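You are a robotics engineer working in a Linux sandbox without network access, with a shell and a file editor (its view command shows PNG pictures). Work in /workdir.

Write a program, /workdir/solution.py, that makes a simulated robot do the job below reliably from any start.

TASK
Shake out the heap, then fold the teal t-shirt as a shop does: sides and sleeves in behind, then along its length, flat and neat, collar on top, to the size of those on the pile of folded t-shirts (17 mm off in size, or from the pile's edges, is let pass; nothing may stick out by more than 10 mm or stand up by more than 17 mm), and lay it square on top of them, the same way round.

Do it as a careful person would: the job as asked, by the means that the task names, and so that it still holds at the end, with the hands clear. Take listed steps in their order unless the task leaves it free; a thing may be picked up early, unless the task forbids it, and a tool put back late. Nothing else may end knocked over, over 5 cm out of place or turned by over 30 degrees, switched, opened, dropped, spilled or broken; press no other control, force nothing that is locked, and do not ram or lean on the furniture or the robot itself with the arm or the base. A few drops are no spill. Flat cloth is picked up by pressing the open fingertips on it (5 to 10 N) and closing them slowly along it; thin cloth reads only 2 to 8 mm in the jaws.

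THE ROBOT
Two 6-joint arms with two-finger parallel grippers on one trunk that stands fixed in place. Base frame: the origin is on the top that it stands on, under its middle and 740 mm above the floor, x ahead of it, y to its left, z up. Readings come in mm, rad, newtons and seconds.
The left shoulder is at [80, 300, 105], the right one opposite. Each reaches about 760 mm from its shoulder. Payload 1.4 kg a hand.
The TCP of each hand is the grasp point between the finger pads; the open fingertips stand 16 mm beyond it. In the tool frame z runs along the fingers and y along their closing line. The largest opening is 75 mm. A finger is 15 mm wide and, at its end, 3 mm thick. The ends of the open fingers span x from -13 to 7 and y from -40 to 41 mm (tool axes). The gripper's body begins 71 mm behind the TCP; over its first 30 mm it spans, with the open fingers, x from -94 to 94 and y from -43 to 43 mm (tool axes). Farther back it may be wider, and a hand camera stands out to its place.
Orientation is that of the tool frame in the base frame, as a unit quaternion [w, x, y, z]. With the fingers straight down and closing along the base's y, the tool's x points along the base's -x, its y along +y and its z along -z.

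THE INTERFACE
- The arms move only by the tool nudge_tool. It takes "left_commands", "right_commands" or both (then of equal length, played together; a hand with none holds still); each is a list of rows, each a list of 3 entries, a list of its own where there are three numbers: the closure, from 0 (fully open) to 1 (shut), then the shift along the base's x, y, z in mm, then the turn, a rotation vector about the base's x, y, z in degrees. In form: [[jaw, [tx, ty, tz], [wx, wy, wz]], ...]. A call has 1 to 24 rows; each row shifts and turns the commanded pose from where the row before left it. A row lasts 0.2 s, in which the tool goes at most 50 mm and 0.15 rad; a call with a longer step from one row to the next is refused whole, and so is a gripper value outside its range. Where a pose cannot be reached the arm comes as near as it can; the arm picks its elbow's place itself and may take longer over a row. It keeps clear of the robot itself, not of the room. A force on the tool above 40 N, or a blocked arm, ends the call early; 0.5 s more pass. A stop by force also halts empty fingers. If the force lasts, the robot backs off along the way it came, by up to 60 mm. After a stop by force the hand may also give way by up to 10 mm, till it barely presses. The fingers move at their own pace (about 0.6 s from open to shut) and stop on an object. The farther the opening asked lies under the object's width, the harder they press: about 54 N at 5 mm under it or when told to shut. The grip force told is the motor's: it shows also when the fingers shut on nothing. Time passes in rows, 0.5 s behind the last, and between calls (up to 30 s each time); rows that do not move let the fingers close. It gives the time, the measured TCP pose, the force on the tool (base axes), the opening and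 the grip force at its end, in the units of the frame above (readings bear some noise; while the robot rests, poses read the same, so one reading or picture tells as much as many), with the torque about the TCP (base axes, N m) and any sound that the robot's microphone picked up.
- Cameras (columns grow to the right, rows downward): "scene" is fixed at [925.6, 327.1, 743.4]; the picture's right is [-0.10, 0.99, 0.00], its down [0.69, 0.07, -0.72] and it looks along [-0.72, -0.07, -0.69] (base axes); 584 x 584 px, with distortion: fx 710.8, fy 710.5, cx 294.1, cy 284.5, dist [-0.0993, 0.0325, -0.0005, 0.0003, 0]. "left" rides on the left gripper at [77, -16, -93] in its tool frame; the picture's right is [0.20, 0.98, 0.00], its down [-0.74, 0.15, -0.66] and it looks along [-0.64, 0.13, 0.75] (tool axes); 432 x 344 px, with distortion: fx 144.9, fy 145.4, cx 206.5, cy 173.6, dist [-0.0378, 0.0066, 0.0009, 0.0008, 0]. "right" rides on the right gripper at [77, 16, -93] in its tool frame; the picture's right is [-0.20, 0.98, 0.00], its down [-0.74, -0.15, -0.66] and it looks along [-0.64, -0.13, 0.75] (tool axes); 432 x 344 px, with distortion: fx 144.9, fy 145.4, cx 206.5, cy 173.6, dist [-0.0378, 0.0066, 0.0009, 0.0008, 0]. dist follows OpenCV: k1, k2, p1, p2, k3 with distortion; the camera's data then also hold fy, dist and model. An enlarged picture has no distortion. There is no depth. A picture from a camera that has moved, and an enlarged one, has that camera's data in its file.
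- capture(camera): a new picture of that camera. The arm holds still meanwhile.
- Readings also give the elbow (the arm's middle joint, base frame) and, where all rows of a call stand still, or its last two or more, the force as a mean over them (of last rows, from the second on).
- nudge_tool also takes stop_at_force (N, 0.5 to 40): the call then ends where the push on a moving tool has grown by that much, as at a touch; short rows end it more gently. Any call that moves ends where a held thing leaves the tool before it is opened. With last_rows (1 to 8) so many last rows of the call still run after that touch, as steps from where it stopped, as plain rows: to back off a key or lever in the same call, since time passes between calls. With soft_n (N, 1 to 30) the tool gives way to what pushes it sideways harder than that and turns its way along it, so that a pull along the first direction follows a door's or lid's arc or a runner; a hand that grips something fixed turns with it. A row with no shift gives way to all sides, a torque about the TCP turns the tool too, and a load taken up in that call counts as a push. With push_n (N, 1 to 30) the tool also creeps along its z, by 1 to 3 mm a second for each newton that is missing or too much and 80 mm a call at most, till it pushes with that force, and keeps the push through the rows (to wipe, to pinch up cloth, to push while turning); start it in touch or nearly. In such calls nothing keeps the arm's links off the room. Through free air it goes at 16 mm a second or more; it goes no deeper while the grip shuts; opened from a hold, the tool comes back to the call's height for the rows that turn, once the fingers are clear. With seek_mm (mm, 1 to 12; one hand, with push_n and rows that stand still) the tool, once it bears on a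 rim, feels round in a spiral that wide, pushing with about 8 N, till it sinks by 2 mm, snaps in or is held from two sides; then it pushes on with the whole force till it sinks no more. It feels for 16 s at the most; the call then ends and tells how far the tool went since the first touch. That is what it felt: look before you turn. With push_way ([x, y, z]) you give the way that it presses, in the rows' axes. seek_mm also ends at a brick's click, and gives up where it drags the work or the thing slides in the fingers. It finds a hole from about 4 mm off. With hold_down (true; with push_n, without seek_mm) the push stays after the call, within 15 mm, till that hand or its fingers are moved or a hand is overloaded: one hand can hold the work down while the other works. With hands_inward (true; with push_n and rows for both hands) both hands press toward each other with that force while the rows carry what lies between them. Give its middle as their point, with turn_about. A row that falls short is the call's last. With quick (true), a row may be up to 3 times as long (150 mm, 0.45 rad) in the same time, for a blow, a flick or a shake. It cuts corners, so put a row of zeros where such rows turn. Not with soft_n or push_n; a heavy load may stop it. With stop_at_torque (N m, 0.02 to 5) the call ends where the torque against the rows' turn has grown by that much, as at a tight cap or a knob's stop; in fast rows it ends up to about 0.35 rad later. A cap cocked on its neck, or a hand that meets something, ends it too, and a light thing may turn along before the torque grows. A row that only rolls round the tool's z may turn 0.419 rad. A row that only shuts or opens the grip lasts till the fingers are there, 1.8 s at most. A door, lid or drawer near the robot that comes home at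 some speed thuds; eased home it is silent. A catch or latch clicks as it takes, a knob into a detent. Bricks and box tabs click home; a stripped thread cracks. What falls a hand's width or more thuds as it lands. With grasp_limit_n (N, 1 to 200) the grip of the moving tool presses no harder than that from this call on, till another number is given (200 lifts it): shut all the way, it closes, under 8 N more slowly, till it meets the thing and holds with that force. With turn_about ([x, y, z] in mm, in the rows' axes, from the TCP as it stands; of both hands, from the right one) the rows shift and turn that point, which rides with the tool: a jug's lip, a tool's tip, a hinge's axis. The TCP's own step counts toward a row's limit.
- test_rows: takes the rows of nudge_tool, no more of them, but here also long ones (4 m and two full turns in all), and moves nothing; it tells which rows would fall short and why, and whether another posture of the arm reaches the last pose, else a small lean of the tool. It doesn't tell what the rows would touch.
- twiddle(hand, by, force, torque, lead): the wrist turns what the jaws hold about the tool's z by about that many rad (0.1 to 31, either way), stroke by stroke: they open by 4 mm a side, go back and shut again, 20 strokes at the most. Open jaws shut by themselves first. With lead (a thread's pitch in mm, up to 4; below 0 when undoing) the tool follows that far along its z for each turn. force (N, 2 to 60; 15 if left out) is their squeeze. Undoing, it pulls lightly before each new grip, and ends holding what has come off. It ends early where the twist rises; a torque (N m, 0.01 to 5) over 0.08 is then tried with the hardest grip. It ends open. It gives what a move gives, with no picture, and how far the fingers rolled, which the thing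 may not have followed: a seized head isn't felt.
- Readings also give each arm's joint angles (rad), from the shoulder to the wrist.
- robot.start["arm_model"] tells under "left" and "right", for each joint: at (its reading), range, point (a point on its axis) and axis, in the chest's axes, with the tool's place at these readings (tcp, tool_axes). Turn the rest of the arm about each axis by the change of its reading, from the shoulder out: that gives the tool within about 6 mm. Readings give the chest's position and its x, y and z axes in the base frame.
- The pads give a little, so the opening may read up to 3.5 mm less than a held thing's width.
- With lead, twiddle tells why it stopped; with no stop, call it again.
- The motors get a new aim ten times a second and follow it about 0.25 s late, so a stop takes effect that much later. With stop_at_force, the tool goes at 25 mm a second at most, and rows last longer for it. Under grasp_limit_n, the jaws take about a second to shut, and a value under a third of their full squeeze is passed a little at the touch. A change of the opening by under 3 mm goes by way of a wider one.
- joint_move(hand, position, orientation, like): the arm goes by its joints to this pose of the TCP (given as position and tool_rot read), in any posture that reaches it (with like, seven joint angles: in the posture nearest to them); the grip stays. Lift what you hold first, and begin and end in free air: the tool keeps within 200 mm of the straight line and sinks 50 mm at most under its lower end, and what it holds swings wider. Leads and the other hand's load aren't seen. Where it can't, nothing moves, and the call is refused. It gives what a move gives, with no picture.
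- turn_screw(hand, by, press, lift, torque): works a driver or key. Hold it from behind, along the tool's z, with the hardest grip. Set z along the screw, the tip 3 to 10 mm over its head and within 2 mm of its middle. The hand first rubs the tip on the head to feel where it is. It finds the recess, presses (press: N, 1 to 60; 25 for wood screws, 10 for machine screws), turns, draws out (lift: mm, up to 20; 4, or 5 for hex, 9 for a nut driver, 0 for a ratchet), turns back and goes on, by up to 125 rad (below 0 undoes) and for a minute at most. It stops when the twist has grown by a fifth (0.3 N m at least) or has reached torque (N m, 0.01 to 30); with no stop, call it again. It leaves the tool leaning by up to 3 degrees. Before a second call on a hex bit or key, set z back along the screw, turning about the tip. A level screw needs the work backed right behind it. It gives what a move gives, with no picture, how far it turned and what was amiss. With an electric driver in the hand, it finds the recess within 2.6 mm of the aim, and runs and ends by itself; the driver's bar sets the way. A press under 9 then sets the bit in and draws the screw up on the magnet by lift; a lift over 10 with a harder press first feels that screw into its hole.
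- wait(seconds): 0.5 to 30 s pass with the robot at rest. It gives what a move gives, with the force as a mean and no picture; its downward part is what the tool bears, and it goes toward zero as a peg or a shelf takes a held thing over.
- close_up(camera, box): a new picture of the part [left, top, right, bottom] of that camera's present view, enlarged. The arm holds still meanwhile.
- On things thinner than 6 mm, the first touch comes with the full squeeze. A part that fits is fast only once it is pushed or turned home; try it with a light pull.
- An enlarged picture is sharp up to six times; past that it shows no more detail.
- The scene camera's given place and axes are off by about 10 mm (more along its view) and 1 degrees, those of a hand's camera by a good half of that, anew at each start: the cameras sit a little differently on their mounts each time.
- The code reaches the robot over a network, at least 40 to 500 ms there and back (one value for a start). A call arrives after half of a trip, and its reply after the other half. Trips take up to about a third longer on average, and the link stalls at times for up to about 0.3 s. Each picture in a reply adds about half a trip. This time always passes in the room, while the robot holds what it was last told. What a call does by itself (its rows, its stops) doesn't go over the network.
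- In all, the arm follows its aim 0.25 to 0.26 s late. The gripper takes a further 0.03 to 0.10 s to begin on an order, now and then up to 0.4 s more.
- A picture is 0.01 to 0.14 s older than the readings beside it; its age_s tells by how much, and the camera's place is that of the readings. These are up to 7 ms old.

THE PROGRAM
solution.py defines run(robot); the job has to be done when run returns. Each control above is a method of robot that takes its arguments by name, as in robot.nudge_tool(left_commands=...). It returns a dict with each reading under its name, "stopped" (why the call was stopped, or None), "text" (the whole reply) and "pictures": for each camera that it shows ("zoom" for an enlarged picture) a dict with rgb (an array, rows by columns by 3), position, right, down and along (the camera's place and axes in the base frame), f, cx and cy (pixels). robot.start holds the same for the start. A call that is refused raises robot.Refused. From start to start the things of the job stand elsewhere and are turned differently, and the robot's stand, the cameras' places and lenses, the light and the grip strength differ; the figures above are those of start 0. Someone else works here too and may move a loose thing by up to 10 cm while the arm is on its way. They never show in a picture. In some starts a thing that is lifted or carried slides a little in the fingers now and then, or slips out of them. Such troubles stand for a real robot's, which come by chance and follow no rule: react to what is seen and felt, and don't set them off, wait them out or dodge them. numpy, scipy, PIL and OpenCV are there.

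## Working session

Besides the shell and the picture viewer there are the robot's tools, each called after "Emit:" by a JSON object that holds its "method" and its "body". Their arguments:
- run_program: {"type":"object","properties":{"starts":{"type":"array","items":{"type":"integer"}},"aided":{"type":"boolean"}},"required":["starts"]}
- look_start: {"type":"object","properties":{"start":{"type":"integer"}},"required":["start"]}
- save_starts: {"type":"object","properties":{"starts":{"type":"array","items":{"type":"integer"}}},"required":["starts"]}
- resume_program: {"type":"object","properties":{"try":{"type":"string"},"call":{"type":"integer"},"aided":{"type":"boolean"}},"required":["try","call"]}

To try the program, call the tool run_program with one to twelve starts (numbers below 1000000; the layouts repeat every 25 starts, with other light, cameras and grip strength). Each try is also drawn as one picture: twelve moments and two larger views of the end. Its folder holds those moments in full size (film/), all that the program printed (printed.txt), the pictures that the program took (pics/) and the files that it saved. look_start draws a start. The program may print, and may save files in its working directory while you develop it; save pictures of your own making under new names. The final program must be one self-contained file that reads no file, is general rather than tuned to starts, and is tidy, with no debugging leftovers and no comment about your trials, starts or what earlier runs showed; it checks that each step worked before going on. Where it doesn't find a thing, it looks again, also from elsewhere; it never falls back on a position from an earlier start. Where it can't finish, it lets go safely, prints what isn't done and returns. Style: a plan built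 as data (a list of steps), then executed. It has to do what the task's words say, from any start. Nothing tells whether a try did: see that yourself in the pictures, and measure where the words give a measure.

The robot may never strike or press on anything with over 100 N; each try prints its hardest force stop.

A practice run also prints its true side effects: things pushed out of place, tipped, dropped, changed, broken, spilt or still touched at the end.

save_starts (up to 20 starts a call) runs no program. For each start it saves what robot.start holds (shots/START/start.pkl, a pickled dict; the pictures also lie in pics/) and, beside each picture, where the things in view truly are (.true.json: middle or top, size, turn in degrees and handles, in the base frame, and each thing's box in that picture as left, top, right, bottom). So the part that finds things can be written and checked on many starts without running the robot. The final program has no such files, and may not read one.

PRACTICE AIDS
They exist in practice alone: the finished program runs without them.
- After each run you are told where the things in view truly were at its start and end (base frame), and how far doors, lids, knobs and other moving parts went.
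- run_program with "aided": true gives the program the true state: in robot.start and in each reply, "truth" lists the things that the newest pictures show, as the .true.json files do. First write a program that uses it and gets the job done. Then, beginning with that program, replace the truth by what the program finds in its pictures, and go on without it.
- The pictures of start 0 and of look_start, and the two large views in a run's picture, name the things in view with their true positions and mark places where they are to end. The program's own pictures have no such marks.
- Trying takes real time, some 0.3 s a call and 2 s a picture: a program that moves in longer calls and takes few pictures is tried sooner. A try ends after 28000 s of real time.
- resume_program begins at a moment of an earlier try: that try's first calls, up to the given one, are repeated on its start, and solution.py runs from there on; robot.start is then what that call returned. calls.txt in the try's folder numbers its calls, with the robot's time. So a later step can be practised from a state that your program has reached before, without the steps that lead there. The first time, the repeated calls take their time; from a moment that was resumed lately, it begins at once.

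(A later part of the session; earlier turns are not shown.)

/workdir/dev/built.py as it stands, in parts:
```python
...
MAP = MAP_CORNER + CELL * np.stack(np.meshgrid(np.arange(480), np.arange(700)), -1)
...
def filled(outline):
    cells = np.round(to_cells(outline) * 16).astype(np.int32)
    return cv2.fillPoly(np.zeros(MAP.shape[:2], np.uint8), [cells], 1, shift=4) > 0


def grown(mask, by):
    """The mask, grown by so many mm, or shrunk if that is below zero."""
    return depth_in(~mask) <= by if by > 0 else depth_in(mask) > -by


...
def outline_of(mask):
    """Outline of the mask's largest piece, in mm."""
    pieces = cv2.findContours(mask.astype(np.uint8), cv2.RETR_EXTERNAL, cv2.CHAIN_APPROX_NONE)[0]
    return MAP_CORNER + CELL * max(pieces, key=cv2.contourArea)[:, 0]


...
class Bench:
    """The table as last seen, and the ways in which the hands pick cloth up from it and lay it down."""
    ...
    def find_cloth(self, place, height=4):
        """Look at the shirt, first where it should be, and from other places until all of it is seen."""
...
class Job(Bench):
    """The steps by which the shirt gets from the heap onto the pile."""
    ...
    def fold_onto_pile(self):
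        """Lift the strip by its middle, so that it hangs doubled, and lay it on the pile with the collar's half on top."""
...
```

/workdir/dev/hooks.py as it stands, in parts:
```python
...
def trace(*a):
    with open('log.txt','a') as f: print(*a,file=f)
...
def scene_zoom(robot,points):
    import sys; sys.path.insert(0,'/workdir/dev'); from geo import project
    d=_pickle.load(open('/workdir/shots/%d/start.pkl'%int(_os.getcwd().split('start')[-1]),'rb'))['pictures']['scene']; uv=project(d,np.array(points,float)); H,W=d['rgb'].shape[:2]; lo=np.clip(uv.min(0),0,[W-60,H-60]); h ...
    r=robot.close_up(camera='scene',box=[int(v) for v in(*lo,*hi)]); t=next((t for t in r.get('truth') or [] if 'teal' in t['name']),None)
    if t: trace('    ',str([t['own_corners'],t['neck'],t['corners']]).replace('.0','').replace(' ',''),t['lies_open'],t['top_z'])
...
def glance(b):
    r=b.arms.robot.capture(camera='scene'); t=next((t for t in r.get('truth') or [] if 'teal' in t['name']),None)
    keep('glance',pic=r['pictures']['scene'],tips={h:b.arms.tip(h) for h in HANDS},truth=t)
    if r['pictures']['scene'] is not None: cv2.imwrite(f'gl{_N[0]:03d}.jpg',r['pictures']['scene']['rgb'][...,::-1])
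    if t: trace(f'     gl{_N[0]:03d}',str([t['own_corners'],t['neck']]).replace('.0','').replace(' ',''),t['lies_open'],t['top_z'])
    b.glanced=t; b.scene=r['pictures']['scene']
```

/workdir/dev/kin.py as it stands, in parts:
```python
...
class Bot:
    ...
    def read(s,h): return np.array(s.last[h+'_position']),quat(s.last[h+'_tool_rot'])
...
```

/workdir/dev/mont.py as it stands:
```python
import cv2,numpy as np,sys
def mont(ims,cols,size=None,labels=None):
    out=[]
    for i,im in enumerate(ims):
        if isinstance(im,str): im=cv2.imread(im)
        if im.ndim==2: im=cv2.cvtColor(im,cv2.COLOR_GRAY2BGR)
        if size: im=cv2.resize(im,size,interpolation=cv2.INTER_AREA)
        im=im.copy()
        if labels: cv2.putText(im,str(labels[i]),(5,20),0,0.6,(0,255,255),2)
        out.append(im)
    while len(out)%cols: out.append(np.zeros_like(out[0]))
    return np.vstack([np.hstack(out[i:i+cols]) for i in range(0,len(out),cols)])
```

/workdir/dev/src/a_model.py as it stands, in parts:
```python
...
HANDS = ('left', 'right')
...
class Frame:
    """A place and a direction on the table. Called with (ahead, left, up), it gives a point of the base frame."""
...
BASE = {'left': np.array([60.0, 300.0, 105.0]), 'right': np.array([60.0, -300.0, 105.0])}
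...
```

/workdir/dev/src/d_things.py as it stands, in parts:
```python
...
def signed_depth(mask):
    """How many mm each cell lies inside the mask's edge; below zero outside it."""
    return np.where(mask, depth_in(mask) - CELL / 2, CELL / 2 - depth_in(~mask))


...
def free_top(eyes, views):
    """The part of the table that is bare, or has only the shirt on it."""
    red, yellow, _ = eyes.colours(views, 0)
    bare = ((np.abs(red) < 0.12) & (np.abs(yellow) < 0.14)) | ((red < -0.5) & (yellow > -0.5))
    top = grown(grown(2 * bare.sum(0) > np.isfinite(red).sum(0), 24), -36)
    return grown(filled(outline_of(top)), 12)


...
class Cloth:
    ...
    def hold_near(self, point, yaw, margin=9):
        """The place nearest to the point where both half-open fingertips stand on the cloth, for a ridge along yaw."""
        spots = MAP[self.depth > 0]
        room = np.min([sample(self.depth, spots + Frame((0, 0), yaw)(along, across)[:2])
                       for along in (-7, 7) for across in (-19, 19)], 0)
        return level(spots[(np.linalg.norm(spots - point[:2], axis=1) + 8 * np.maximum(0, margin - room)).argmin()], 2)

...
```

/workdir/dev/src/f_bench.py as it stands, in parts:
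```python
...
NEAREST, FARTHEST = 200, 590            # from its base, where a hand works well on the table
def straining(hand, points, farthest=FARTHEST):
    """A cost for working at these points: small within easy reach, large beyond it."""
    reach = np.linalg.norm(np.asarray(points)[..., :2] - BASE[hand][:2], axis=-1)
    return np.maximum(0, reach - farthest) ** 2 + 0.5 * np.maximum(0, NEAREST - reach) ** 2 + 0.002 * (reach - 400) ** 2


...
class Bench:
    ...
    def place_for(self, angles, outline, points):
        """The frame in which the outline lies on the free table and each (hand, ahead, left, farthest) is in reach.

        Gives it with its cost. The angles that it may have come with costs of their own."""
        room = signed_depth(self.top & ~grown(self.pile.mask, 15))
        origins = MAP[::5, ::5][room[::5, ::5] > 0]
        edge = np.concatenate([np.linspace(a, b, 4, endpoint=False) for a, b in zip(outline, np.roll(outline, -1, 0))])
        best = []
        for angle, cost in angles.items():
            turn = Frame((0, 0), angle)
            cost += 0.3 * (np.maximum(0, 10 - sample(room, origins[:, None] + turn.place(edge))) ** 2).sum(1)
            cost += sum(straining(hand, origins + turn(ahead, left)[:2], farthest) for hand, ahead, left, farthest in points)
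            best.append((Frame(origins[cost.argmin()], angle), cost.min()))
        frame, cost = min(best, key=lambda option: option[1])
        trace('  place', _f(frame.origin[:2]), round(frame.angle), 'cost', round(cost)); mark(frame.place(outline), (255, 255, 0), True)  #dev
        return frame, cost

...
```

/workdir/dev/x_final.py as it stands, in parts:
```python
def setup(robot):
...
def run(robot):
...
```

```bash
cd /workdir/dev; cat src/g_job.py x_aided.py hooks.py build.py
```

```text
# ------------------------------------------------------------------ the job

class Job(Bench):
    """The steps by which the shirt gets from the heap onto the pile."""

    def __init__(self, robot):
        super().__init__(robot)
        self.side = 1                   # 1 where the pile lies to the right of the free table, else -1
        self.shirt = None               # frame from the hem's middle to the collar, while the shirt lies flat
        self.let_go_at = None

    def survey(self):
        views = self.eyes.calibrate()
        self.top, self.pile = free_top(self.eyes, views), Pile(self.eyes, views)
        self.side = 1 if self.pile.frame.origin[1] < 0 else -1
        self.cloth = Cloth(self.eyes, views, 4)
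        keep('survey', top=self.top, pile=dict(self.pile.__dict__, frame=(self.pile.frame.origin, self.pile.frame.angle)), errors=self.eyes.errors, wood=self.eyes.wood)  #dev
        self.find_cloth(self.cloth.middle)

    def grips_at(self, corners):
        """Grips beside two corners, shared out between the hands."""
        def cost(pair):
            line = bearing(pair[0] - pair[1])
            crossing = max(0, abs(wrap(line - 90)) - 90)
            return sum(straining(hand, corner, 630) for hand, corner in zip(HANDS, pair)) + 5 * crossing ** 2

        left, right = min(itertools.permutations(corners), key=cost)
        yaw = bearing(left - right)
        return {'left': (self.cloth.hold_near(left, yaw), yaw), 'right': (self.cloth.hold_near(right, yaw), yaw)}

    def string_out(self, end):
        """Hang the cloth from one end and lay it out in a line: its lowest corner becomes the other end."""
        hand = min(HANDS, key=lambda each: straining(each, end))
        other = HANDS[hand == 'left']
        yaw = bearing(level(end) - BASE[hand])
        point = min((self.cloth.hold_near(end, yaw + turn) for turn in (0,)), key=lambda spot: np.linalg.norm(spot[:2] - end))
        angles = {angle: 0.0 for angle in range(0, 360, 10) if MIRROR[hand] * heading(angle)[1] < -0.3}
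        frame, _ = self.place_for(angles, [(20, 25), (-470, 70), (-470, -70), (20, -25)],
                                  [(hand, 0, 0, FARTHEST), (hand, -430, 0, FARTHEST), (other, -470, 0, 560)])
        above = (level(self.cloth.middle) + frame(-400)) / 2
        reach = level(above - BASE[hand])
        above += reach * (np.clip(np.linalg.norm(reach), 300, 480) / np.linalg.norm(reach) - 1)
        lift, lay = [point + 50 * UP, above + 590 * UP], [frame(-430, 0, 490), frame(-30, 0, 50), frame(0, 0, 15)]
        self.pinch({hand: (point, yaw)}, {hand: lift}, swing=10)
        for way in (lift, lay):
            turn = bearing(way[-1] - BASE[hand]) - bearing(self.arms.tip(hand) - BASE[hand])
            self.carry({hand: way}, step=36, turn=turn)
        self.arms.release([hand])
        self.let_go_at = frame.origin
        self.find_cloth(frame(-230))

    def hang(self, grips, span, height, start, then=(), **manner):
        """Pinch the cloth with both hands and let it hang taut between them, at the pose (x, y, bearing) to start from."""
        first = pose_of({hand: grip[0] for hand, grip in grips.items()})
        last = np.array([*start[:2], height, start[2], span])
        poses = [first + [0, 0, 45, 0, 0]]
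        for share in (0.2, 0.5, 0.8, 1):
            pose = first + (last - first) * share
            pose[:2] += (self.cloth.middle - (first[:2] + last[:2]) / 2) * 2 * share * (1 - share)
            pose[2] = height * min(1, 0.2 + 1.3 * share)
            poses.append(pose)
        self.pinch(grips, abreast(poses + list(then)), **manner)
        self.carry(abreast(poses), step=30)
        glance(self)  #dev
        return last

    def shake(self, pose):
        jolts = [pose + [0, 0, rise, 0, -10] for rise in (70, 70, 0, 70, 70, 0)]
        stages, joints = [], self.arms.joints
        for jolt in jolts:
            stages.append(route(joints, abreast([jolt]), 200)[0][-1])
        self.arms.play(stages + [{hand: joints[hand] for hand in HANDS}], quick=True)

    def laying(self, frame, line, span, length):
        """Poses that lay a hanging length of cloth down behind the frame's origin."""
        return [[*frame(ahead, 0, up), line, span] for ahead, up in ((-length, length + 15), (-35, 45), (0, 10))]

    def spread(self, corners, span, length):
        """Hang the cloth from two corners, shake it, and lay it out flat."""
        grips = self.grips_at(corners)
        span = max(pose_of({hand: grips[hand][0] for hand in HANDS})[4],
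                   span - sum(min(np.linalg.norm(grip[0][:2] - corner) for corner in corners) for grip in grips.values())) + 12
        half = span / 2
        points = [(hand, ahead, -MIRROR[hand] * left, farthest) for hand in HANDS
                  for ahead, left, farthest in ((0, half, FARTHEST), (30 - length, half, 640), (20 - length, 130, FARTHEST))]
        frame, _ = self.place_for({angle: 0.0 for angle in range(-30, 31, 5)},
                                  [(10, half), (-length, 140), (-length, -140), (10, -half)], points)
        lay = self.laying(frame, frame.angle + 90, span, length)
        self.shake(self.hang(grips, span, length + 50, np.take(lay[0], [0, 1, 3]), lay))
        glance(self)  #dev
        self.carry(abreast(lay), step=26)
        self.arms.release(HANDS)
        self.find_cloth(frame(-length / 2))

    def spread_from_hem(self, corners):
        """Hang the shirt from the corners of its hem and lay it out with the print on top."""
        grips = self.grips_at(corners)
        span = 2 * HALF_WIDTH - 0.7 * sum(min(np.linalg.norm(grip[0][:2] - corner) for corner in corners) for grip in grips.values()) + 10
        length = LENGTH - 30
        pose = self.hang(grips, span, length + 50, (400, 170 * self.side, 90))
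        away = not print_faces_away(self)
        way = 1 if away else -1
        points = [(hand, ahead, -way * MIRROR[hand] * span / 2, farthest) for hand in HANDS
                  for ahead, farthest in ((0, 620), (30 - length, 650))]
        collar_hand, hem_hand = HANDS[::self.side]
        points += [(collar_hand, 25 - length, 90 * self.side, FARTHEST), (hem_hand, 0, 90 * self.side, FARTHEST)]
        angles = [-self.side * angle for angle in range(30, 95, 5)] if away else [180 + self.side * angle for angle in range(0, 45, 5)]
        frame, _ = self.place_for(dict.fromkeys(angles, 0.0), mirrored([(30, 150), (-190, 155), (-290, 200), (-length, 80)])[[0, 1, 2, 3, 7, 6, 5, 4]], points)
        lay = self.laying(frame, wrap(frame.angle + 90 * way), span, length)
        self.carry(abreast(np.linspace(pose, np.add(lay[0], [0, 0, 25, 0, 0]), 4)[1:]), step=30)
        self.carry(abreast(lay), step=26)
        self.arms.release(HANDS)
        self.find_cloth(frame(-length / 2))

    def fold_first_side(self):
        """Hang the shirt from the line of one crease and lay it down onto the side that hangs beyond it."""
        side, half = self.side, (self.pile.width + 8) / 2
        collar_hand, hem_hand = HANDS[::side]
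        ends = {collar_hand: LENGTH - 38, hem_hand: 24}
        grips = {hand: (self.shirt(ahead, -side * half, 2), self.shirt.angle) for hand, ahead in ends.items()}
        span = ends[collar_hand] - ends[hem_hand] + 14
        points = [(hand, ahead, -MIRROR[hand] * span / 2, farthest) for hand in HANDS
                  for ahead, farthest in ((0, 600), (-240, 650), (25 - 2 * half, FARTHEST))]
        outline = np.array([(25, 215), (-210, 200), (-270, 120), (-220, 0), (-220, -215), (25, -215)]) * [1, side]
        frame, _ = self.place_for({side * angle: 1.5 * (30 - angle) ** 2 for angle in range(0, 36, 3)}, outline, points)
        lay = [[*frame(ahead, 0, up), frame.angle + 90, span] for ahead, up in ((-250, 320), (-235, 280), (-35, 55), (0, 8))]
        self.hang(grips, span, 355, np.take(lay[0], [0, 1, 3]), lay)
        self.carry(abreast(lay), step=22)
        self.arms.release(HANDS)
        self.find_cloth(frame(-120), 5)
        self.shirt = Frame(frame(25 - half, -side * LENGTH / 2), frame.angle + 90 * side)

    def fold_second_side(self):
        """Lift the other crease over the shirt's middle and lay it back, so that the side slides in behind."""
        side, width = self.side, self.pile.width + 8
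        marks = np.array([(ahead, -side * width / 2) for ahead in range(60, 380, 30)] + [(0, side * left) for left in (-40, 0, 40, 80)]
                         + [(413, 15), (420, 40), (422, 80), (413, -15), (420, -40)], float)
        self.shirt, misfit = self.cloth.fitted(self.shirt, marks)
        trace('  half', _f(self.shirt.origin[:2]), round(self.shirt.angle), _f(misfit), 'sun', self.cloth.sun is not None and _f(self.shirt.local(self.cloth.sun)))  #dev
        collar_hand, hem_hand = HANDS[::side]
        ends = {collar_hand: (LENGTH - 38, 7), hem_hand: (24, -7)}
        grips = {hand: (self.shirt(ahead, side * width / 2, 2), self.shirt.angle) for hand, (ahead, _) in ends.items()}
        lift, lay = ({hand: [self.shirt(ahead + stretch, side * (width / 2 - inward), up) for inward, up in way]
                      for hand, (ahead, stretch) in ends.items()} for way in ([(20, 35), (150, 160)], [(122, 125), (25, 34), (0, 8)]))
        self.pinch(grips, {hand: lift[hand] + lay[hand] for hand in HANDS})
        self.carry(lift, step=20)
        glance(self)  #dev
        self.carry(lay, step=15)
        self.arms.release(HANDS)
        self.find_cloth(self.shirt(LENGTH / 2), 6)

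    def fold_onto_pile(self):
        """Lift the strip by its middle, so that it hangs doubled, and lay it on the pile with the collar's half on top."""
        strip, length, width = box_of(self.cloth.mask, self.shirt.angle)
        trace('  strip', _f(strip.origin[:2]), round(strip.angle), round(length), round(width), 'sun', self.cloth.sun is not None and _f(strip.local(self.cloth.sun)))  #dev
        pile = self.find_pile()
        crease, half, top = length / 2 - pile.length - 9, width / 2 - 16, pile.height + 12
        turn = wrap(pile.frame.angle - strip.angle)
        sides = dict(zip(HANDS, (-1, 1)))
        grips = {hand: (strip(crease, side * half, 3), strip.angle + 90) for hand, side in sides.items()}
        first = pose_of({hand: grips[hand][0] for hand in HANDS}) + [0, 0, 0, 0, 4]
        lay = [[*pile.frame(ahead - pile.length / 2, 0, top + up), first[3] + turn, first[4]]
               for ahead, up in ((243, 222), (233, 200), (68, 50), (24, 18))]
        lift = [first + [0, 0, 60, 0, 0], *np.linspace(first + [0, 0, top + 222, 0, 0], lay[0], 3)]
        leans = [0, 25, 40]
        self.pinch(grips, abreast(lift + lay[1:]), [0] * 4 + leans, WIDE_OPEN, 9, 12, 4.5)
        self.carry(abreast(lift), step=20)
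        glance(self)  #dev
        self.carry(abreast(lay[1:]), step=13, leans=leans)
        trace('   ', describe(self.arms.joints)); glance(self)  #dev
        self.arms.release(HANDS, dict.fromkeys(HANDS, -45 * pile.frame.ahead + 8 * UP))
        self.find_cloth(pile.frame.origin, top + 12)
        local = pile.frame.local(self.cloth.outline)  #dev
        trace('RESULT', _f(local.min(0)), _f(local.max(0)), 'pile', round(pile.length), round(pile.width), pile.height); mark(outline_of(pile.mask), (255, 128, 0), True); glance(self)  #dev
def print_faces_away(job):
    import sys; sys.path.insert(0,'/workdir/dev'); from geo import project
    p=job.scene; m=(job.arms.tip('left')+job.arms.tip('right'))/2; P=np.array([m+[0,j,-k] for j in range(-70,71,5) for k in range(220,340,5)]); uv=project(p,P).round().astype(int); H,W=p['rgb'].shape[:2]
    ok=(uv>=0).all(1)&(uv<[W,H]).all(1); c=np.log(p['rgb'][uv[ok,1],uv[ok,0]]+8.); sun=((c[:,1]-c[:,2]>.45)&(c[:,0]-c[:,1]<.28)).sum(); trace('  sun in scene',ok.sum(),sun)
    return sun>10
def teal(job):
    for cam in('left','right','scene'):
        t=truth_of(job.arms.robot,cam)
        if t: return np.array(t['own_corners'])[:,:2],np.array(t['neck'][:2])
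def run(robot):
    job=Job(robot); job.survey(); last=None; trace(_time.ctime())
    for n in range(9):
        c=job.cloth; C,N=teal(job); D=sample(c.depth,C); dist=lambda a,b:np.linalg.norm(a-b); hem=(C[0]+C[1])/2; ends=c.ends(); snap=lambda p:c.outline[(np.linalg.norm(c.outline-p,axis=1)-.6*np.linalg.norm(c.outline-c.middle,axis=1)).argmin()]
        F,mis=c.fitted(Frame(hem,bearing(N-hem)),BODY_MARKS); trace('STATE',n,'depths',_f(D),'hem',round(dist(C[0],C[1])),'len',round(dist(N,hem)),'diam',round(dist(*ends)),'misfit',_f(mis))
        try:
            if dist(C[0],C[1])>270 and dist(N,hem)>385 and c.sun is not None and (np.abs(mis)<14).mean()>.7: job.shirt=F; mark(F.place(BODY_MARKS),(0,255,0)); break
            elif D[:2].max()<16 and dist(C[0],C[1])>150: trace('OP hem'); job.spread_from_hem([snap(p) for p in C[:2]])
            elif D[2:].max()<22 and dist(C[2],C[3])>200 and last!='sleeves' and n: trace('OP sleeves'); last='sleeves'; job.spread([snap(p) for p in C[2:]],470,310)
            elif dist(*ends)>440 and last!='ends': trace('OP ends'); last='ends'; job.spread(list(ends),0,290)
            else:
                trace('OP rope'); last='rope'; job.string_out(max(ends,key=lambda e:dist(e,c.middle if job.let_go_at is None else job.let_go_at[:2])))
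        except Trouble as e:
            trace('TROUBLE',e); job.put_down(); job.find_cloth(c.middle)
    else: return
    for step in(job.fold_first_side,job.fold_second_side,job.fold_onto_pile):
        trace('OP',step.__name__,_time.ctime())
        try: step()
        except Trouble as e: trace('TROUBLE',e); glance(job); job.put_down(); return
import time as _time, pickle as _pickle, os as _os, inspect as _inspect
np.set_printoptions(linewidth=220, suppress=True)
_T=[_time.time()]; _LOG=[]; _N=[0]
def trace(*a):
    with open('log.txt','a') as f: print(*a,file=f)
def _f(v): return ','.join(str(int(round(x))) for x in v)
def trace_move(arms,rows):
    r=arms.reply; who=[f.function for f in _inspect.stack(0)[3:5]]; now=_time.time()
    extra=[l for l in r['text'].split('\n') if l and not any(l.startswith(x) for x in('left_','right_','time_s','chest','left joints','right joints','hardest','stops so','stopped'))]
    msg=f"  {who[1]}.{who[0]} t={r['time_s']} r{now-_T[0]:.0f}"; _T[0]=now
    for h in rows[0]:
        p=fingertips(h,arms.measured(h)); msg+=f" | {h[0]} {_f(p)} e {_f(p-fingertips(h,rows[-1][h][0]+arms.offset[h]) if np.abs(rows[-1][h][0]+arms.offset[h]-arms.joints[h]).max()>.3 else p-arms.tip(h))} F {_f(r[h+'_force'])} op {r[h+'_opening']}"
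    if len(rows[0])==2: msg+=f" gap {gaps(*[chain(h,arms.measured(h))[2] for h in HANDS]).min():.0f}"
    trace(msg,r['stopped'] or '',extra or '')
def describe(Q,hands=HANDS):
    out=[]
    for h in hands:
        R=chain(h,Q[h])[1]; y=ridge_of(R); out.append(f"{h[0]} yaw {y:.0f} tilt {math.degrees(math.atan2(R[:,2]@heading(y),-R[2,2])):.0f} lean {math.degrees(math.asin(R[2,1])):.0f}")
    return out
def keep(name,**things):
    _N[0]+=1; _pickle.dump(things,open(f'k{_N[0]:03d}_{name}.pkl','wb'))
def truth_of(robot,camera='scene'):
    r=robot.capture(camera=camera); return next((t for t in r.get('truth') or [] if 'teal' in t['name']),None)
def scene_zoom(robot,points):
    import sys; sys.path.insert(0,'/workdir/dev'); from geo import project
    d=_pickle.load(open('/workdir/shots/%d/start.pkl'%int(_os.getcwd().split('start')[-1]),'rb'))['pictures']['scene']; uv=project(d,np.array(points,float)); H,W=d['rgb'].shape[:2]; lo=np.clip(uv.min(0),0,[W-60,H-60]); hi=np.clip(uv.max(0),lo+50,[W,H])
    r=robot.close_up(camera='scene',box=[int(v) for v in(*lo,*hi)]); t=next((t for t in r.get('truth') or [] if 'teal' in t['name']),None)
    if t: trace('    ',str([t['own_corners'],t['neck'],t['corners']]).replace('.0','').replace(' ',''),t['lies_open'],t['top_z'])
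def record(bench,views,height):
    c=bench.cloth; t=truth_of(bench.arms.robot,views[0].hand) if AIDED[0] else None
    for v in views: v.__class__=View
    keep('cloth',views=[v.__dict__ for v in views],wood=bench.eyes.wood,height=height,truth=t,outline=c.outline,sun=c.sun,time=bench.arms.reply['time_s'])
    im=np.zeros(MAP.shape[:2]+(3,),np.float32); n=np.zeros(MAP.shape[:2])
    for v in views:
        tone,seen=v.from_above(height); w=seen/(np.linalg.norm(MAP-v.position[:2],axis=-1)**2+200**2)**4*1e20; im+=np.exp(tone-bench.eyes.wood[v.hand]+np.log([150,112,86]))*w[...,None]; n+=w
    im=np.clip(im/(n[...,None]+1e-9)-8,0,255).astype(np.uint8); _TOP[:]=[im]
    for p in (t['own_corners']+[t['neck']] if t else []): cv2.circle(im,tuple(to_cells(p).astype(int).tolist()),2,(255,0,0),-1)
    save_top()
    trace(f'SEEN k{_N[0]:03d} area {c.area:.0f} mid {_f(c.middle)} sun {None if c.sun is None else _f(c.sun)}',t and (str([t['own_corners'],t['neck']]).replace('.0','').replace(' ',''),t['lies_open'],t['top_z']) or '')
def save_top(): cv2.imwrite(f'top{_N[0]:03d}.png',np.ascontiguousarray(_TOP[0].transpose(1,0,2)[70:420,170:620,::-1]))
def mark(points,colour=(255,0,255),line=False):
    if not _TOP: return
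    P=to_cells(np.array([np.asarray(p)[:2] for p in points])).round().astype(np.int32)
    if line: cv2.polylines(_TOP[0],[P],True,colour,1)
    else:
        for p in P: cv2.circle(_TOP[0],tuple(p.tolist()),4,colour,1)
    save_top()
_TOP=[]; AIDED=[True]
def glance(b):
    r=b.arms.robot.capture(camera='scene'); t=next((t for t in r.get('truth') or [] if 'teal' in t['name']),None)
    keep('glance',pic=r['pictures']['scene'],tips={h:b.arms.tip(h) for h in HANDS},truth=t)
    if r['pictures']['scene'] is not None: cv2.imwrite(f'gl{_N[0]:03d}.jpg',r['pictures']['scene']['rgb'][...,::-1])
    if t: trace(f'     gl{_N[0]:03d}',str([t['own_corners'],t['neck']]).replace('.0','').replace(' ',''),t['lies_open'],t['top_z'])
    b.glanced=t; b.scene=r['pictures']['scene']
# build.py [final] [extra files]: concatenates src/*.py into solution.py
import sys,glob
final='final' in sys.argv; extra=[a for a in sys.argv[1:] if a!='final']
parts=[open(f).read() for f in sorted(glob.glob('/workdir/dev/src/*.py'))]
if final: text='\n\n'.join(''.join(l for l in p.splitlines(True) if not l.rstrip().endswith('#dev')) for p in parts)
else: text='\n\n'.join([parts[0],open('/workdir/dev/hooks.py').read()]+parts[1:]+[open(f).read() for f in extra])
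open('/workdir/solution.py','w').write(text); open('/workdir/dev/built.py','w').write(text)
```

```bash
cd /workdir/dev; cat mock.py; cat /tmp/mk1.py; cat /tmp/off.py; cat x_final.py; ls /workdir/data /workdir/shots /workdir/runs
```

```text
# kinematic stand-in that draws a flat picture of the table; only to catch slips in the code
import sys,os,glob,runpy,pickle,time; sys.path.insert(0,'/workdir/dev')
import numpy as np, cv2, math
from scipy.spatial.transform import Rotation as Rot
import built as B
from built import *
from scipy.optimize import least_squares
def jn(hand,a):
    sign=MIRROR[hand]; return np.array([sign*a[0],a[1],a[3],a[4],sign*(a[5]-math.pi/2),sign*a[6]])
class Mock:
    class Refused(Exception): pass
    def __init__(s,cloths,pile=((278,-161),134)):
        s.st=pickle.load(open('/workdir/shots/8/start.pkl','rb')); s.q={h:jn(h,s.st[h+'_joint angles']) for h in HANDS}; s.jaw=dict.fromkeys(HANDS,0.); s.t=0; s.cloths=cloths; s.n=0; s.held=False
        s.p={h:chain(h,s.q[h])[:2] for h in HANDS}; s.mount={h:View(h,s.st['pictures'][h],s.q[h],75) for h in HANDS}; s.pile=Frame(*pile); s.start=s.out(); s.start['pictures']=s.st['pictures']; s.worst=99
    def out(s):
        r=dict(text='',stopped=None,time_s=round(s.t,1))
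        for h in HANDS:
            q,g=s.q[h],MIRROR[h]; r[h+'_joint angles']=[g*q[0],q[1],0,q[2],q[3],g*q[4]+math.pi/2,g*q[5]]; r[h+'_opening']=round(max(75*(1-s.jaw[h]),6.5 if s.held else 0),1); r[h+'_force']=[0,0,0]
        return r
    def solve(s,h):
        p,R=s.p[h]
        def f(q): t,A,_=chain(h,q); return np.r_[t-p,200*Rot.from_matrix(A@R.T).as_rotvec()]
        s.q[h]=least_squares(f,s.q[h],method='lm').x
    def nudge_tool(s,left_commands=None,right_commands=None,quick=False,**k):
        for i in range(len(left_commands or right_commands)):
            for h,c in(('left',left_commands),('right',right_commands)):
                if not c: continue
                j,d,w=c[i]; assert len(c)<=24 and 0<=j<=1 and np.linalg.norm(d)<=50*(3 if quick else 1) and np.radians(np.linalg.norm(w))<=.15*(3 if quick else 1),(j,d,w)
                s.p[h]=(s.p[h][0]+d,Rot.from_rotvec(w,degrees=True).as_matrix()@s.p[h][1]); s.solve(h)
                if j==1 and s.jaw[h]<1 and s.p[h][0][2]<45: s.held=True
                if j<1 and s.jaw[h]==1 and s.held: s.held=False; s.n=min(s.n+1,len(s.cloths)-1)
                s.jaw[h]=j
            s.worst=min(s.worst,gaps(*[chain(h,s.q[h])[2] for h in HANDS]).min())
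        s.t+=.7+.2*len(left_commands or right_commands); return s.out()
    def joint_move(s,hand,position,orientation,like=None): s.q[hand]=jn(hand,like); s.p[hand]=chain(hand,s.q[hand])[:2]; return s.out()
    def wait(s,seconds): return s.out()
    def draw(s,h):
        d=dict(s.st['pictures'][h]); m=s.mount[h]; t,R,_=chain(h,s.q[h]); P=t+R@m.mount; A=R@m.aim; d.update(position=P,right=A[:,0],down=A[:,1],along=A[:,2])
        v,u=np.mgrid[:344,:432]; r=m.rays(np.c_[u.ravel(),v.ravel()])@A.T; r[:,2]=np.minimum(r[:,2],-1e-3); im=np.zeros((344,432,3),np.uint8)+np.uint8([150,150,150])
        def lay(mask,z,col):
            c=to_cells(P+r*((z-P[2])/r[:,2])[:,None]).reshape(344,432,2).astype(np.float32); im[cv2.remap(mask.astype(np.uint8),c,None,0)>0]=col
        lay((MAP.sum(-1)<990)&(MAP[...,0]-MAP[...,1]<650)&(np.linalg.norm(MAP-[60,300],axis=-1)>90)&(np.linalg.norm(MAP-[150,580],axis=-1)>130),0,(150,110,84))
        lay(filled(s.pile.place([(-108,87),(92,87),(108,49),(100,0),(108,-49),(92,-87),(-108,-87)])),32,(230,130,70))
        o,sun=s.cloths[s.n]; lay(filled(o),4,(70,130,135))
        if sun is not None: lay(np.linalg.norm(MAP-sun[:2],axis=-1)<25,4,(230,200,80))
        d['rgb']=im; return d
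    def capture(s,camera): return dict(pictures={camera:s.draw(camera) if camera!='scene' else s.st['pictures']['scene']})
    def close_up(s,camera,box): return dict(pictures={'zoom':s.draw(camera) if camera!='scene' else None})
def go(cloths,**k):
    os.makedirs('/tmp/mock_start8',exist_ok=True); os.chdir('/tmp/mock_start8'); os.system('rm -f *'); open('log.txt','w')
    B.calibrated=lambda views:{h:np.zeros(12) for h in HANDS}; m=Mock(cloths,**k); t=time.time(); B.run(m); print('mock ok',round(time.time()-t),'s, robot',round(m.t),'s, least gap',round(m.worst))
if __name__=='__main__':
    F=Frame((411,220),90); go([(F.place([(-218,92),(218,92),(218,-92),(-218,-92)]),F(80)),(Frame((278,-161),134).place([(-110,92),(110,92),(110,-92),(-110,-92)]),None)])
import sys; sys.path.insert(0,'/workdir/dev')
from mock import *
half=[(0,0),(0,151),(235,150),(215,200),(320,235),(395,150),(430,62),(412,0)]; T=np.array(half+[(a,-b) for a,b in half[-2:0:-1]],float)
def st(F,poly,sun=None): return (F.place(poly),None if sun is None else F(*sun))
which=sys.argv[1]; pile={'a':((278,-161),134),'b':((208,-90),138),'c':((244,-122),107),'d':((257,-171),152)}[sys.argv[2]]
Fs=Frame((200,210),0) if which=='P' else Frame((520,60),130); Ft=Frame((215,210),0); F1=Frame((490,-30),110)
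strip=np.array([(0,92),(430,92),(430,-92),(0,-92)]); halfway=T.copy(); halfway[:,1]=np.maximum(T[:,1],-92)
cl=[st(Frame((490,146),0),[(-90,0),(0,110),(90,0),(0,-120)]),st(Frame((300,420),-60),[(0,20),(400,80),(500,0),(400,-60),(0,-20)]),st(Frame((540,200),0),[(0,260),(-320,90),(0,-260)]),st(Ft,T*[.8,1]),st(Fs,T,(300,0)),st(F1,halfway,(300,0)),st(F1,strip,(300,0)),st(Frame(*pile),strip*[.5,1]-[108,0],(0,0))]
mid=lambda k:(np.array([cl[k][0].mean(0)]*4),cl[k][0].mean(0)+1)
tr=[mid(0),mid(1),(np.array([[540,460],[450,200],[540,-60],[220,290.]]),np.array([400,200.])),(Ft.place([(0,151),(0,-151),(256,235),(256,-235)]),Ft(300)[:2]),(Fs.place([(0,151),(0,-151),(320,235),(320,-235)]),Fs(412)[:2])]
B.teal=lambda job:tr[job.arms.robot.n]; B.print_faces_away=lambda job:which=='P'
go(cl,pile=pile)
import sys,pickle,os,time; sys.path.insert(0,'/workdir/dev'); os.chdir('/tmp')
from built import *
from mont import mont
SS=(0,1,3,4,6,7,10,12,17,20,21,24)
def jn(hand,r):
    a,sign=r[hand+'_joint angles'],MIRROR[hand]
    return np.array([sign * a[0], a[1], a[3], a[4], sign * (a[5] - math.pi / 2), sign * a[6]])
def load(s):
    D=[d for d in pickle.load(open(f'/workdir/data/043/{s}.pkl','rb')) if d['hand']!='scene']
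    for d in D:
        h=d['hand']; d['view']=View(h,d['pic'],jn(h,d['read']),d['read'][h+'_opening'])
        if d.get('zoom'): d['zview']=View(h,d['zoom'],jn(h,d['read']),d['read'][h+'_opening'])
    return D
def show(im): # map -> picture, x down, y right
    return np.ascontiguousarray(np.clip(im,0,255).astype(np.uint8).transpose(1,0,2)[...,::-1])
def setup(robot):
    robot.start.update(robot.wait(seconds=.5)); b=Bench(robot); e=b.eyes; f='/workdir/data/cal_023_126.pkl'
    if _os.path.exists(f):
        e.errors,e.wood,b.top,pd=_pickle.load(open(f,'rb')); b.pile=Pile.__new__(Pile); b.pile.__dict__=pd; b.pile.frame=Frame(*pd['frame']); b.arms.anchor()
        for h in HANDS: b.arms.offset[h]=e.errors[h][:6]; b.arms.joints[h]=b.arms.joints[h]+b.arms.offset[h]
    else:
        views=e.calibrate(); b.top=free_top(e,views); b.pile=Pile(e,views); b.find_pile()
        if 'mock' not in _os.getcwd(): _pickle.dump((e.errors,e.wood,b.top,dict(b.pile.__dict__,frame=(b.pile.frame.origin,b.pile.frame.angle))),open(f,'wb'))
    p=b.pile; trace('pile',p.frame.origin,p.frame.angle,p.length,p.width,p.height); return b
def run(robot):
    b=setup(robot); arms=b.arms; c=b.find_cloth((410,200),6); S,L,W=box_of(c.mask,90); trace('strip',S.origin,S.angle,L,W); P=b.pile.frame
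    S,L,W=Frame((412,208),90.4),430,184; d=L/2-228; w=W/2-12; sg={'left':-1,'right':1}
    grips={h:(S(d,w*sg[h]),S.angle+90) for h in HANDS}; mark([g[0] for g in grips.values()])
    lift={h:[S(d,(w+2)*sg[h],z) for z in(60,150,262)] for h in HANDS}
    move={h:[P(135,(w+2)*sg[h],262)] for h in HANDS}
    lay={h:[P(a,(w+2)*sg[h],z) for a,z in((125,242),(-40,92),(-84,60))] for h in HANDS}
    box=[[x,y,z] for x in(130,450) for y in(-340,50) for z in (0,200)]
    b.pinch(grips,{h:lift[h]+move[h]+lay[h] for h in HANDS},[0,0,0,0,0,25,40],WIDE_OPEN,10,12,4.5)
    b.carry(lift,step=16); scene_zoom(robot,[S(i,j,z) for i in(-150,150) for j in(-170,170) for z in(0,300)])
    b.carry(move,step=25); scene_zoom(robot,box); b.eyes.look('left'); b.eyes.look('right')
    b.carry(lay,step=13,leans=[0,25,40]); trace(describe(arms.joints)); scene_zoom(robot,box)
    arms.release(HANDS,{h:-P.ahead*45+UP*8 for h in HANDS})
    c=b.find_cloth(P.origin,52); scene_zoom(robot,box); mark([P(i*b.pile.length/2,j*b.pile.width/2) for i,j in((1,1),(1,-1),(-1,-1),(-1,1))],line=True)
    loc=P.local(c.outline); trace('result',loc.min(0),loc.max(0),truth_of(robot,'right'))
/workdir/data:
042
043
cal_023_126.pkl

/workdir/runs:
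004_start8
005_start8
006_start1
006_start12
006_start24
006_start8
007_start8
008_start8
009_start8
010_start8
011_start8
012_start8
013_start8
014_start8
015_start8
016_start12
016_start8
017_start12
017_start8
018_start8
019_start8
020_start8
021_start8
022_start8
023_start8
024_start8
025_start8
026_start8
027_start8
028_start8
029_start8
030_start8
031_start8
032_start8
033_start8
034_start8
035_start8
036_start8
037_start8
038_start8
039_start8
040_start8
041_start1
041_start12
041_start8
042_start8
043_start0
043_start1
043_start10
043_start12
043_start17
043_start20
043_start21
043_start24
043_start3
043_start4
043_start6
043_start7
044_start8
045_start8
046_start12
046_start8

/workdir/shots:
0
1
10
11
12
13
14
15
16
17
18
19
2
20
21
22
23
24
25
26
3
4
5
50
6
7
8
9
```

```bash
cd /workdir/dev; python - <<'E'
import re
p='src/f_bench.py'; s=open(p).read()
s=s.replace('''    reach = np.linalg.norm(np.asarray(points)[..., :2] - BASE[hand][:2], axis=-1)
    return np.maximum(0, reach - farthest) ** 2 + 0.5 * np.maximum(0, NEAREST - reach) ** 2 + 0.002 * (reach - 400) ** 2
''','''    toward = np.asarray(points)[..., :2] - BASE[hand][:2]
    reach = np.linalg.norm(toward, axis=-1)
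    return (np.maximum(0, reach - farthest) ** 2 + 0.002 * (reach - 400) ** 2
            + 0.5 * np.maximum(0, NEAREST - reach) ** 2 + 0.5 * np.maximum(0, 70 - toward[..., 0]) ** 2)
''')
s=s.replace("room = signed_depth(self.top & ~grown(self.pile.mask, 15))","room = signed_depth(self.top & ~grown(self.pile.mask, 15))")
open(p,'w').write(s)
p='src/d_things.py'; s=open(p).read()
s=s.replace('''    return grown(filled(outline_of(top)), 12)
''','''    clear = np.min([np.linalg.norm(MAP - BASE[hand][:2], axis=-1) for hand in HANDS], 0) > 100
    return grown(filled(outline_of(top)), 12) & clear & (MAP[..., 0] > 70)
''')
open(p,'w').write(s)
p='src/g_job.py'; s=open(p).read()
s=s.replace("point = min((self.cloth.hold_near(end, yaw + turn) for turn in (0,)), key=lambda spot: np.linalg.norm(spot[:2] - end))","point = self.cloth.hold_near(end, yaw)")
open(p,'w').write(s)
E
python build.py x_aided.py; time python -W ignore /tmp/mk1.py P a; grep -v '^  [a-z_]*\.[a-z]* t=' /tmp/mock_start8/log.txt | cut -c1-200; python - <<'E'
import sys; sys.path.insert(0,'/workdir/dev')
import cv2,glob
from mont import mont
import inspect; print(inspect.getsource(mont))
E
```

```text
mock ok 42 s, robot 312 s, least gap 17
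SEEN k002 area 20988 mid 490,143 sun None 
Tue Dec 22 14:11:03 2026
STATE 0 depths 69,69,69,69 hem 0 len 1 diam 222 misfit 0,2,5,-12,-25,-13,-2,-28,-264,-273,-278,-270,-3,-18,-51,-84,-114,-127,-140,-154,-264,-279,-293,-288
OP rope
  place 430,450 80 cost 0
  stance 72 ['l yaw -32 tilt 35 lean -0']
SEEN k003 area 43656 mid 440,190 sun None 
STATE 1 depths 49,49,49,49 hem 0 len 1 diam 497 misfit -4,-13,-22,-31,-1,36,-1,-41,-297,-303,-304,-291,6,14,25,16,25,0,-26,-58,-296,-305,-308,-297
OP ends
  place 500,110 -30 cost 85
  stance 189 ['l yaw 122 tilt 19 lean -0', 'r yaw 101 tilt 68 lean 0']
SEEN k006 area 84104 mid 434,231 sun None 
STATE 2 depths 1,89,-5,-3 hem 275 len 161 diam 514 misfit 28,-2,-31,-60,-61,-39,-17,3,-147,-146,-138,-120,56,26,-3,-33,-37,-18,1,19,-154,-167,-179,-174
OP sleeves
  place 520,100 -30 cost 96
  stance 576 ['l yaw -48 tilt -8 lean 0', 'r yaw -35 tilt 57 lean -0']
SEEN k009 area 117040 mid 392,210 sun None 
STATE 3 depths -1,-2,0,-2 hem 302 len 300 diam 466 misfit 0,0,0,0,2,2,0,0,-76,-78,-80,-73,0,0,0,0,2,0,0,0,-76,-78,-80,-74
OP hem
  stance 52 ['l yaw 90 tilt 5 lean 0', 'r yaw 90 tilt 35 lean 0']
  place 240,190 180 cost 541
SEEN k011 area 146112 mid 420,210 sun 500,210 
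STATE 4 depths 0,0,0,-2 hem 302 len 412 diam 502 misfit 2,2,2,2,2,2,0,0,3,4,0,2,2,2,2,2,0,2,2,0,4,4,1,3
OP fold_first_side Tue Dec 22 14:11:23 2026
  place 490,130 33 cost 569
  stance 413 ['l yaw 0 tilt 31 lean -0', 'r yaw 5 tilt 68 lean -0']
SEEN k013 area 111648 mid 376,158 sun 387,252 
OP fold_second_side Tue Dec 22 14:11:29 2026
  half 489,-29 110 -1,0,2,-1,-1,-1,-1,0,0,2,-1,2,2,2,1,2,2,-1,2,3 sun 298,1
  stance 8 ['l yaw 110 tilt 5 lean 0', 'r yaw 110 tilt 35 lean -0']
SEEN k015 area 79100 mid 416,172 sun 387,252 
OP fold_onto_pile Tue Dec 22 14:11:35 2026
  strip 416,172 110 431 185 sun 85,0
  stance 171 ['l yaw 22 tilt 21 lean 0', 'r yaw 19 tilt 53 lean -0']
    ['l yaw 65 tilt -17 lean -9', 'r yaw 29 tilt 15 lean -23']
SEEN k018 area 26700 mid 275,-150 sun 274,-150 
RESULT -74,-86 96,75 pile 218 176 32
def mont(ims,cols,size=None,labels=None):
    out=[]
    for i,im in enumerate(ims):
        if isinstance(im,str): im=cv2.imread(im)
        if im.ndim==2: im=cv2.cvtColor(im,cv2.COLOR_GRAY2BGR)
        if size: im=cv2.resize(im,size,interpolation=cv2.INTER_AREA)
        im=im.copy()
        if labels: cv2.putText(im,str(labels[i]),(5,20),0,0.6,(0,255,255),2)
        out.append(im)
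    while len(out)%cols: out.append(np.zeros_like(out[0]))
    return np.vstack([np.hstack(out[i:i+cols]) for i in range(0,len(out),cols)])

real	0m42.560s
user	0m53.256s
sys	0m1.061s
```

```bash
cd /workdir/dev; for v in "Q b" "P c" "Q d"; do echo "== $v"; python -W ignore /tmp/mk1.py $v; grep -v '^  [a-z_]*\.[a-z]* t=' /tmp/mock_start8/log.txt | cut -c1-200 | grep -v STATE | tail -n +11; done
```

```text
== Q b
mock ok 44 s, robot 311 s, least gap 18
OP sleeves
  place 520,100 -30 cost 96
  stance 576 ['l yaw -48 tilt -8 lean 0', 'r yaw -35 tilt 57 lean -0']
SEEN k009 area 117040 mid 392,210 sun None 
OP hem
  stance 52 ['l yaw 90 tilt 5 lean 0', 'r yaw 90 tilt 35 lean 0']
  place 480,-20 -65 cost 279
SEEN k011 area 145624 mid 379,228 sun 327,289 
OP fold_first_side Tue Dec 22 14:12:24 2026
  place 490,130 33 cost 499
  stance 882 ['l yaw -50 tilt 12 lean 0', 'r yaw 87 tilt 72 lean 0']
SEEN k013 area 111648 mid 376,158 sun 387,252 
OP fold_second_side Tue Dec 22 14:12:29 2026
  half 489,-29 110 -1,0,2,-1,-1,-1,-1,0,0,2,-1,2,2,2,1,2,2,-1,2,3 sun 298,1
  stance 8 ['l yaw 110 tilt 5 lean 0', 'r yaw 110 tilt 35 lean -0']
SEEN k015 area 79100 mid 416,172 sun 387,252 
OP fold_onto_pile Tue Dec 22 14:12:35 2026
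  strip 416,172 110 431 185 sun 85,0
  stance 95 ['l yaw 21 tilt 21 lean 0', 'r yaw 20 tilt 53 lean -0']
    ['l yaw 61 tilt -17 lean 5', 'r yaw 37 tilt 7 lean -14']
SEEN k018 area 28480 mid 207,-82 sun 207,-82 
RESULT -84,-86 97,75 pile 218 176 32
== P c
mock ok 42 s, robot 307 s, least gap 17
OP sleeves
  place 520,100 -30 cost 96
  stance 581 ['l yaw -48 tilt 3 lean 0', 'r yaw -35 tilt 55 lean -0']
SEEN k009 area 117040 mid 392,210 sun None 
OP hem
  stance 52 ['l yaw 90 tilt 5 lean 0', 'r yaw 90 tilt 35 lean 0']
  place 240,190 180 cost 541
SEEN k011 area 146112 mid 420,210 sun 500,210 
OP fold_first_side Tue Dec 22 14:13:06 2026
  place 490,130 33 cost 512
  stance 415 ['l yaw 0 tilt 31 lean -0', 'r yaw 5 tilt 68 lean -0']
SEEN k013 area 111648 mid 376,158 sun 387,252 
OP fold_second_side Tue Dec 22 14:13:12 2026
  half 489,-28 110 -1,0,2,-1,-1,-1,-1,0,0,2,-1,2,2,2,1,2,2,-1,2,3 sun 298,1
  stance 8 ['l yaw 110 tilt 5 lean 0', 'r yaw 110 tilt 35 lean -0']
SEEN k015 area 79092 mid 416,172 sun 387,252 
OP fold_onto_pile Tue Dec 22 14:13:18 2026
  strip 416,172 110 431 185 sun 85,0
  stance 67 ['l yaw 21 tilt 21 lean 0', 'r yaw 19 tilt 53 lean -0']
    ['l yaw 20 tilt 2 lean -18', 'r yaw -3 tilt 47 lean -31']
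SEEN k018 area 28620 mid 242,-112 sun 242,-113 
RESULT -78,-85 98,82 pile 218 175 32
== Q d
mock ok 40 s, robot 311 s, least gap 20
OP sleeves
  place 520,100 -30 cost 96
  stance 576 ['l yaw -48 tilt -8 lean 0', 'r yaw -35 tilt 57 lean -0']
SEEN k009 area 117040 mid 392,210 sun None 
OP hem
  stance 52 ['l yaw 90 tilt 5 lean 0', 'r yaw 90 tilt 35 lean 0']
  place 440,20 -65 cost 216
SEEN k011 area 145624 mid 379,228 sun 327,290 
OP fold_first_side Tue Dec 22 14:13:49 2026
  place 490,130 33 cost 524
  stance 878 ['l yaw -50 tilt 12 lean 0', 'r yaw 87 tilt 72 lean 0']
SEEN k013 area 111648 mid 376,158 sun 387,252 
OP fold_second_side Tue Dec 22 14:13:53 2026
  half 489,-29 110 0,0,2,-1,-1,-1,-1,-1,0,2,-1,2,2,2,1,3,2,-1,2,3 sun 299,0
  stance 8 ['l yaw 110 tilt 5 lean 0', 'r yaw 110 tilt 35 lean -0']
SEEN k015 area 79100 mid 416,172 sun 387,252 
OP fold_onto_pile Tue Dec 22 14:13:59 2026
  strip 416,172 110 431 185 sun 85,0
  stance 227 ['l yaw 21 tilt 21 lean 0', 'r yaw 19 tilt 53 lean -0']
    ['l yaw 44 tilt -2 lean -11', 'r yaw 69 tilt 44 lean 27']
SEEN k018 area 26148 mid 255,-158 sun 254,-159 
RESULT -81,-86 96,66 pile 220 176 32
```

```bash
cd /workdir/dev; python - <<'E'
s=open('x_final.py').read()
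s=s[:s.index('def run(robot):')].replace('b=Bench(robot)','b=Job(robot)')
s+='''def run(robot):
    b=setup(robot); b.find_cloth((410,200),6); b.shirt=Frame((412,0),90)
    box=[[x,y,z] for x in(130,450) for y in(-340,50) for z in (0,200)]
    try: b.fold_onto_pile()
    except Trouble as e: trace('TROUBLE',e); glance(b)
    scene_zoom(robot,box)
'''
open('x_final.py','w').write(s)
E
python build.py x_final.py; python -W ignore mock.py; cut -c1-220 /tmp/mock_start8/log.txt
```

```text
mock ok 7 s, robot 53 s, least gap 19
pile [ 273.32853283 -169.16297659    0.        ] 134.0025004156613 216.6170959864395 174.75410530330225 24
  overlook.travel t=5.5 r0 | l 382,285,372 e 15,-6,-37 F 0,0,0 op 0.0 | r 324,-107,378 e 31,-7,-31 F 0,0,0 op 0.0 gap 270  
  overlook.travel t=7.0 r0 | l 359,290,417 e -8,-1,8 F 0,0,0 op 0.0 | r 289,-98,425 e -4,2,16 F 0,0,0 op 0.0 gap 297  
SEEN k001 area 57088 mid 403,153 sun 409,254 
  strip 403,158 90 363 160 sun 96,-6
  overlook.travel t=10.5 r1 | l 259,55,403 e 6,-6,-6 F 0,0,0 op 0.0 | r 356,-212,396 e 3,-3,-13 F 0,0,0 op 0.0 gap 210  
  stance 278 ['l yaw 1 tilt 18 lean -0', 'r yaw 3 tilt 68 lean 0']
  pinch.travel t=16.0 r3 | l 246,65,417 e 0,0,0 F 0,0,0 op 75.0 | r 313,118,125 e -2,-1,-8 F 0,0,0 op 75.0 gap 104  
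  pinch.travel t=19.5 r0 | l 502,121,133 e 11,1,0 F 0,0,0 op 75.0 | r 313,118,125 e -2,-1,-8 F 0,0,0 op 75.0 gap 30  
  fold_onto_pile.pinch t=21.0 r0 | l 466,117,25 e -1,-3,-10 F 0,0,0 op 75.0 | r 341,121,31 e 2,2,-4 F 0,0,0 op 75.0 gap 27  
  pinch.press t=23.1 r0 | l 444,130,-35 e -23,11,-38 F 0,0,0 op 75.0 | r 320,93,-53 e -19,-26,-60 F 0,0,0 op 75.0 gap 26  
  pinch.shut t=26.2 r0 | l 449,128,-30 e -18,9,-33 F 0,0,0 op 6.5 | r 324,98,-43 e -15,-21,-50 F 0,0,0 op 6.5 gap 26  
  pinch.shut t=27.1 r0 | l 449,128,-30 e -18,9,-33 F 0,0,0 op 6.5 | r 324,98,-43 e -15,-21,-50 F 0,0,0 op 6.5 gap 26  
  carry.carry t=32.6 r0 | l 349,46,259 e 0,0,0 F 0,0,0 op 6.5 | r 231,-2,261 e 0,0,0 F 0,0,0 op 6.5 gap 27  
  carry.carry t=35.7 r0 | l 215,-51,253 e 0,1,-5 F 0,0,0 op 6.5 | r 120,-147,263 e 0,-6,5 F 0,0,0 op 6.5 gap 35  
  carry.carry t=41.2 r1 | l 351,-196,70 e -14,16,16 F 0,0,0 op 6.5 | r 248,-286,69 e 0,0,0 F 0,0,0 op 6.5 gap 27  
  carry.carry t=42.9 r0 | l 369,-218,53 e 4,-7,-1 F 0,0,0 op 6.5 | r 272,-304,55 e 3,-2,1 F 0,0,0 op 6.5 gap 28  
    ['l yaw 61 tilt -27 lean -8', 'r yaw 64 tilt 7 lean -35']
  release.grip t=43.8 r0 | l 369,-218,53 e 4,-7,-1 F 0,0,0 op 37.5 | r 272,-304,55 e 3,-2,1 F 0,0,0 op 37.5 gap 28  
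  fold_onto_pile.release t=45.9 r0 | l 401,-244,148 e 5,0,6 F 0,0,0 op 37.5 | r 300,-334,147 e 0,0,5 F 0,0,0 op 37.5 gap 33  
  overlook.travel t=51.4 r0 | l 284,20,393 e 33,-39,-16 F 0,0,0 op 0.0 | r 351,-231,365 e 0,0,0 F 0,0,0 op 0.0 gap 163  
  overlook.travel t=52.9 r0 | l 248,66,404 e -3,6,-5 F 0,0,0 op 0.0 | r 361,-233,409 e 1,0,0 F 0,0,0 op 0.0 gap 242  
SEEN k004 area 23444 mid 257,-185 sun None 
RESULT -70,-79 96,69 pile 211 165 24
```

Emit:
{"method": "resume_program", "body": {"try": "023_start8", "call": 126, "aided": true}}

```text
start 8: the program ran to its end; ended at 326 s after 44 calls; force stops 0; side effects: none; picture: runs/047_start8/film.png
truly, at the start (base frame, mm): teal t-shirt middle [490.0, 146.0, 32.0], its own corners (two of the hem, then the upper outer ends) [[430.0, 198.0, 1.0], [488.0, 154.0, 1.0], [455.0, 42.0, 1.0], [505.0, 239.0, 1.0]], the middle of its top edge [533.0, 71.0, 5.0], 20% lying open; folded orange t-shirt middle [278.0, -161.0, 31.0], turned 44.0 degrees; folded blue t-shirt middle [270.0, -155.0, 10.0], turned 42.0 degrees; lid middle [212.0, 622.0, 126.0], turned 45.0 degrees; pickle crock middle [212.0, 622.0, 61.0], turned 45.0 degrees; stone mortar middle [99.0, 523.0, 45.0], turned 45.0 degrees
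truly, at the end (base frame, mm): teal t-shirt middle [300.0, -189.0, 54.0], its own corners (two of the hem, then the upper outer ends) [[204.0, -195.0, 46.0], [324.0, -130.0, 51.0], [243.0, -135.0, 47.0], [230.0, -146.0, 46.0]], the middle of its top edge [199.0, -101.0, 43.0], 33% lying open; folded orange t-shirt middle [278.0, -161.0, 31.0], turned 44.0 degrees; folded blue t-shirt middle [270.0, -155.0, 10.0], turned 42.0 degrees
```

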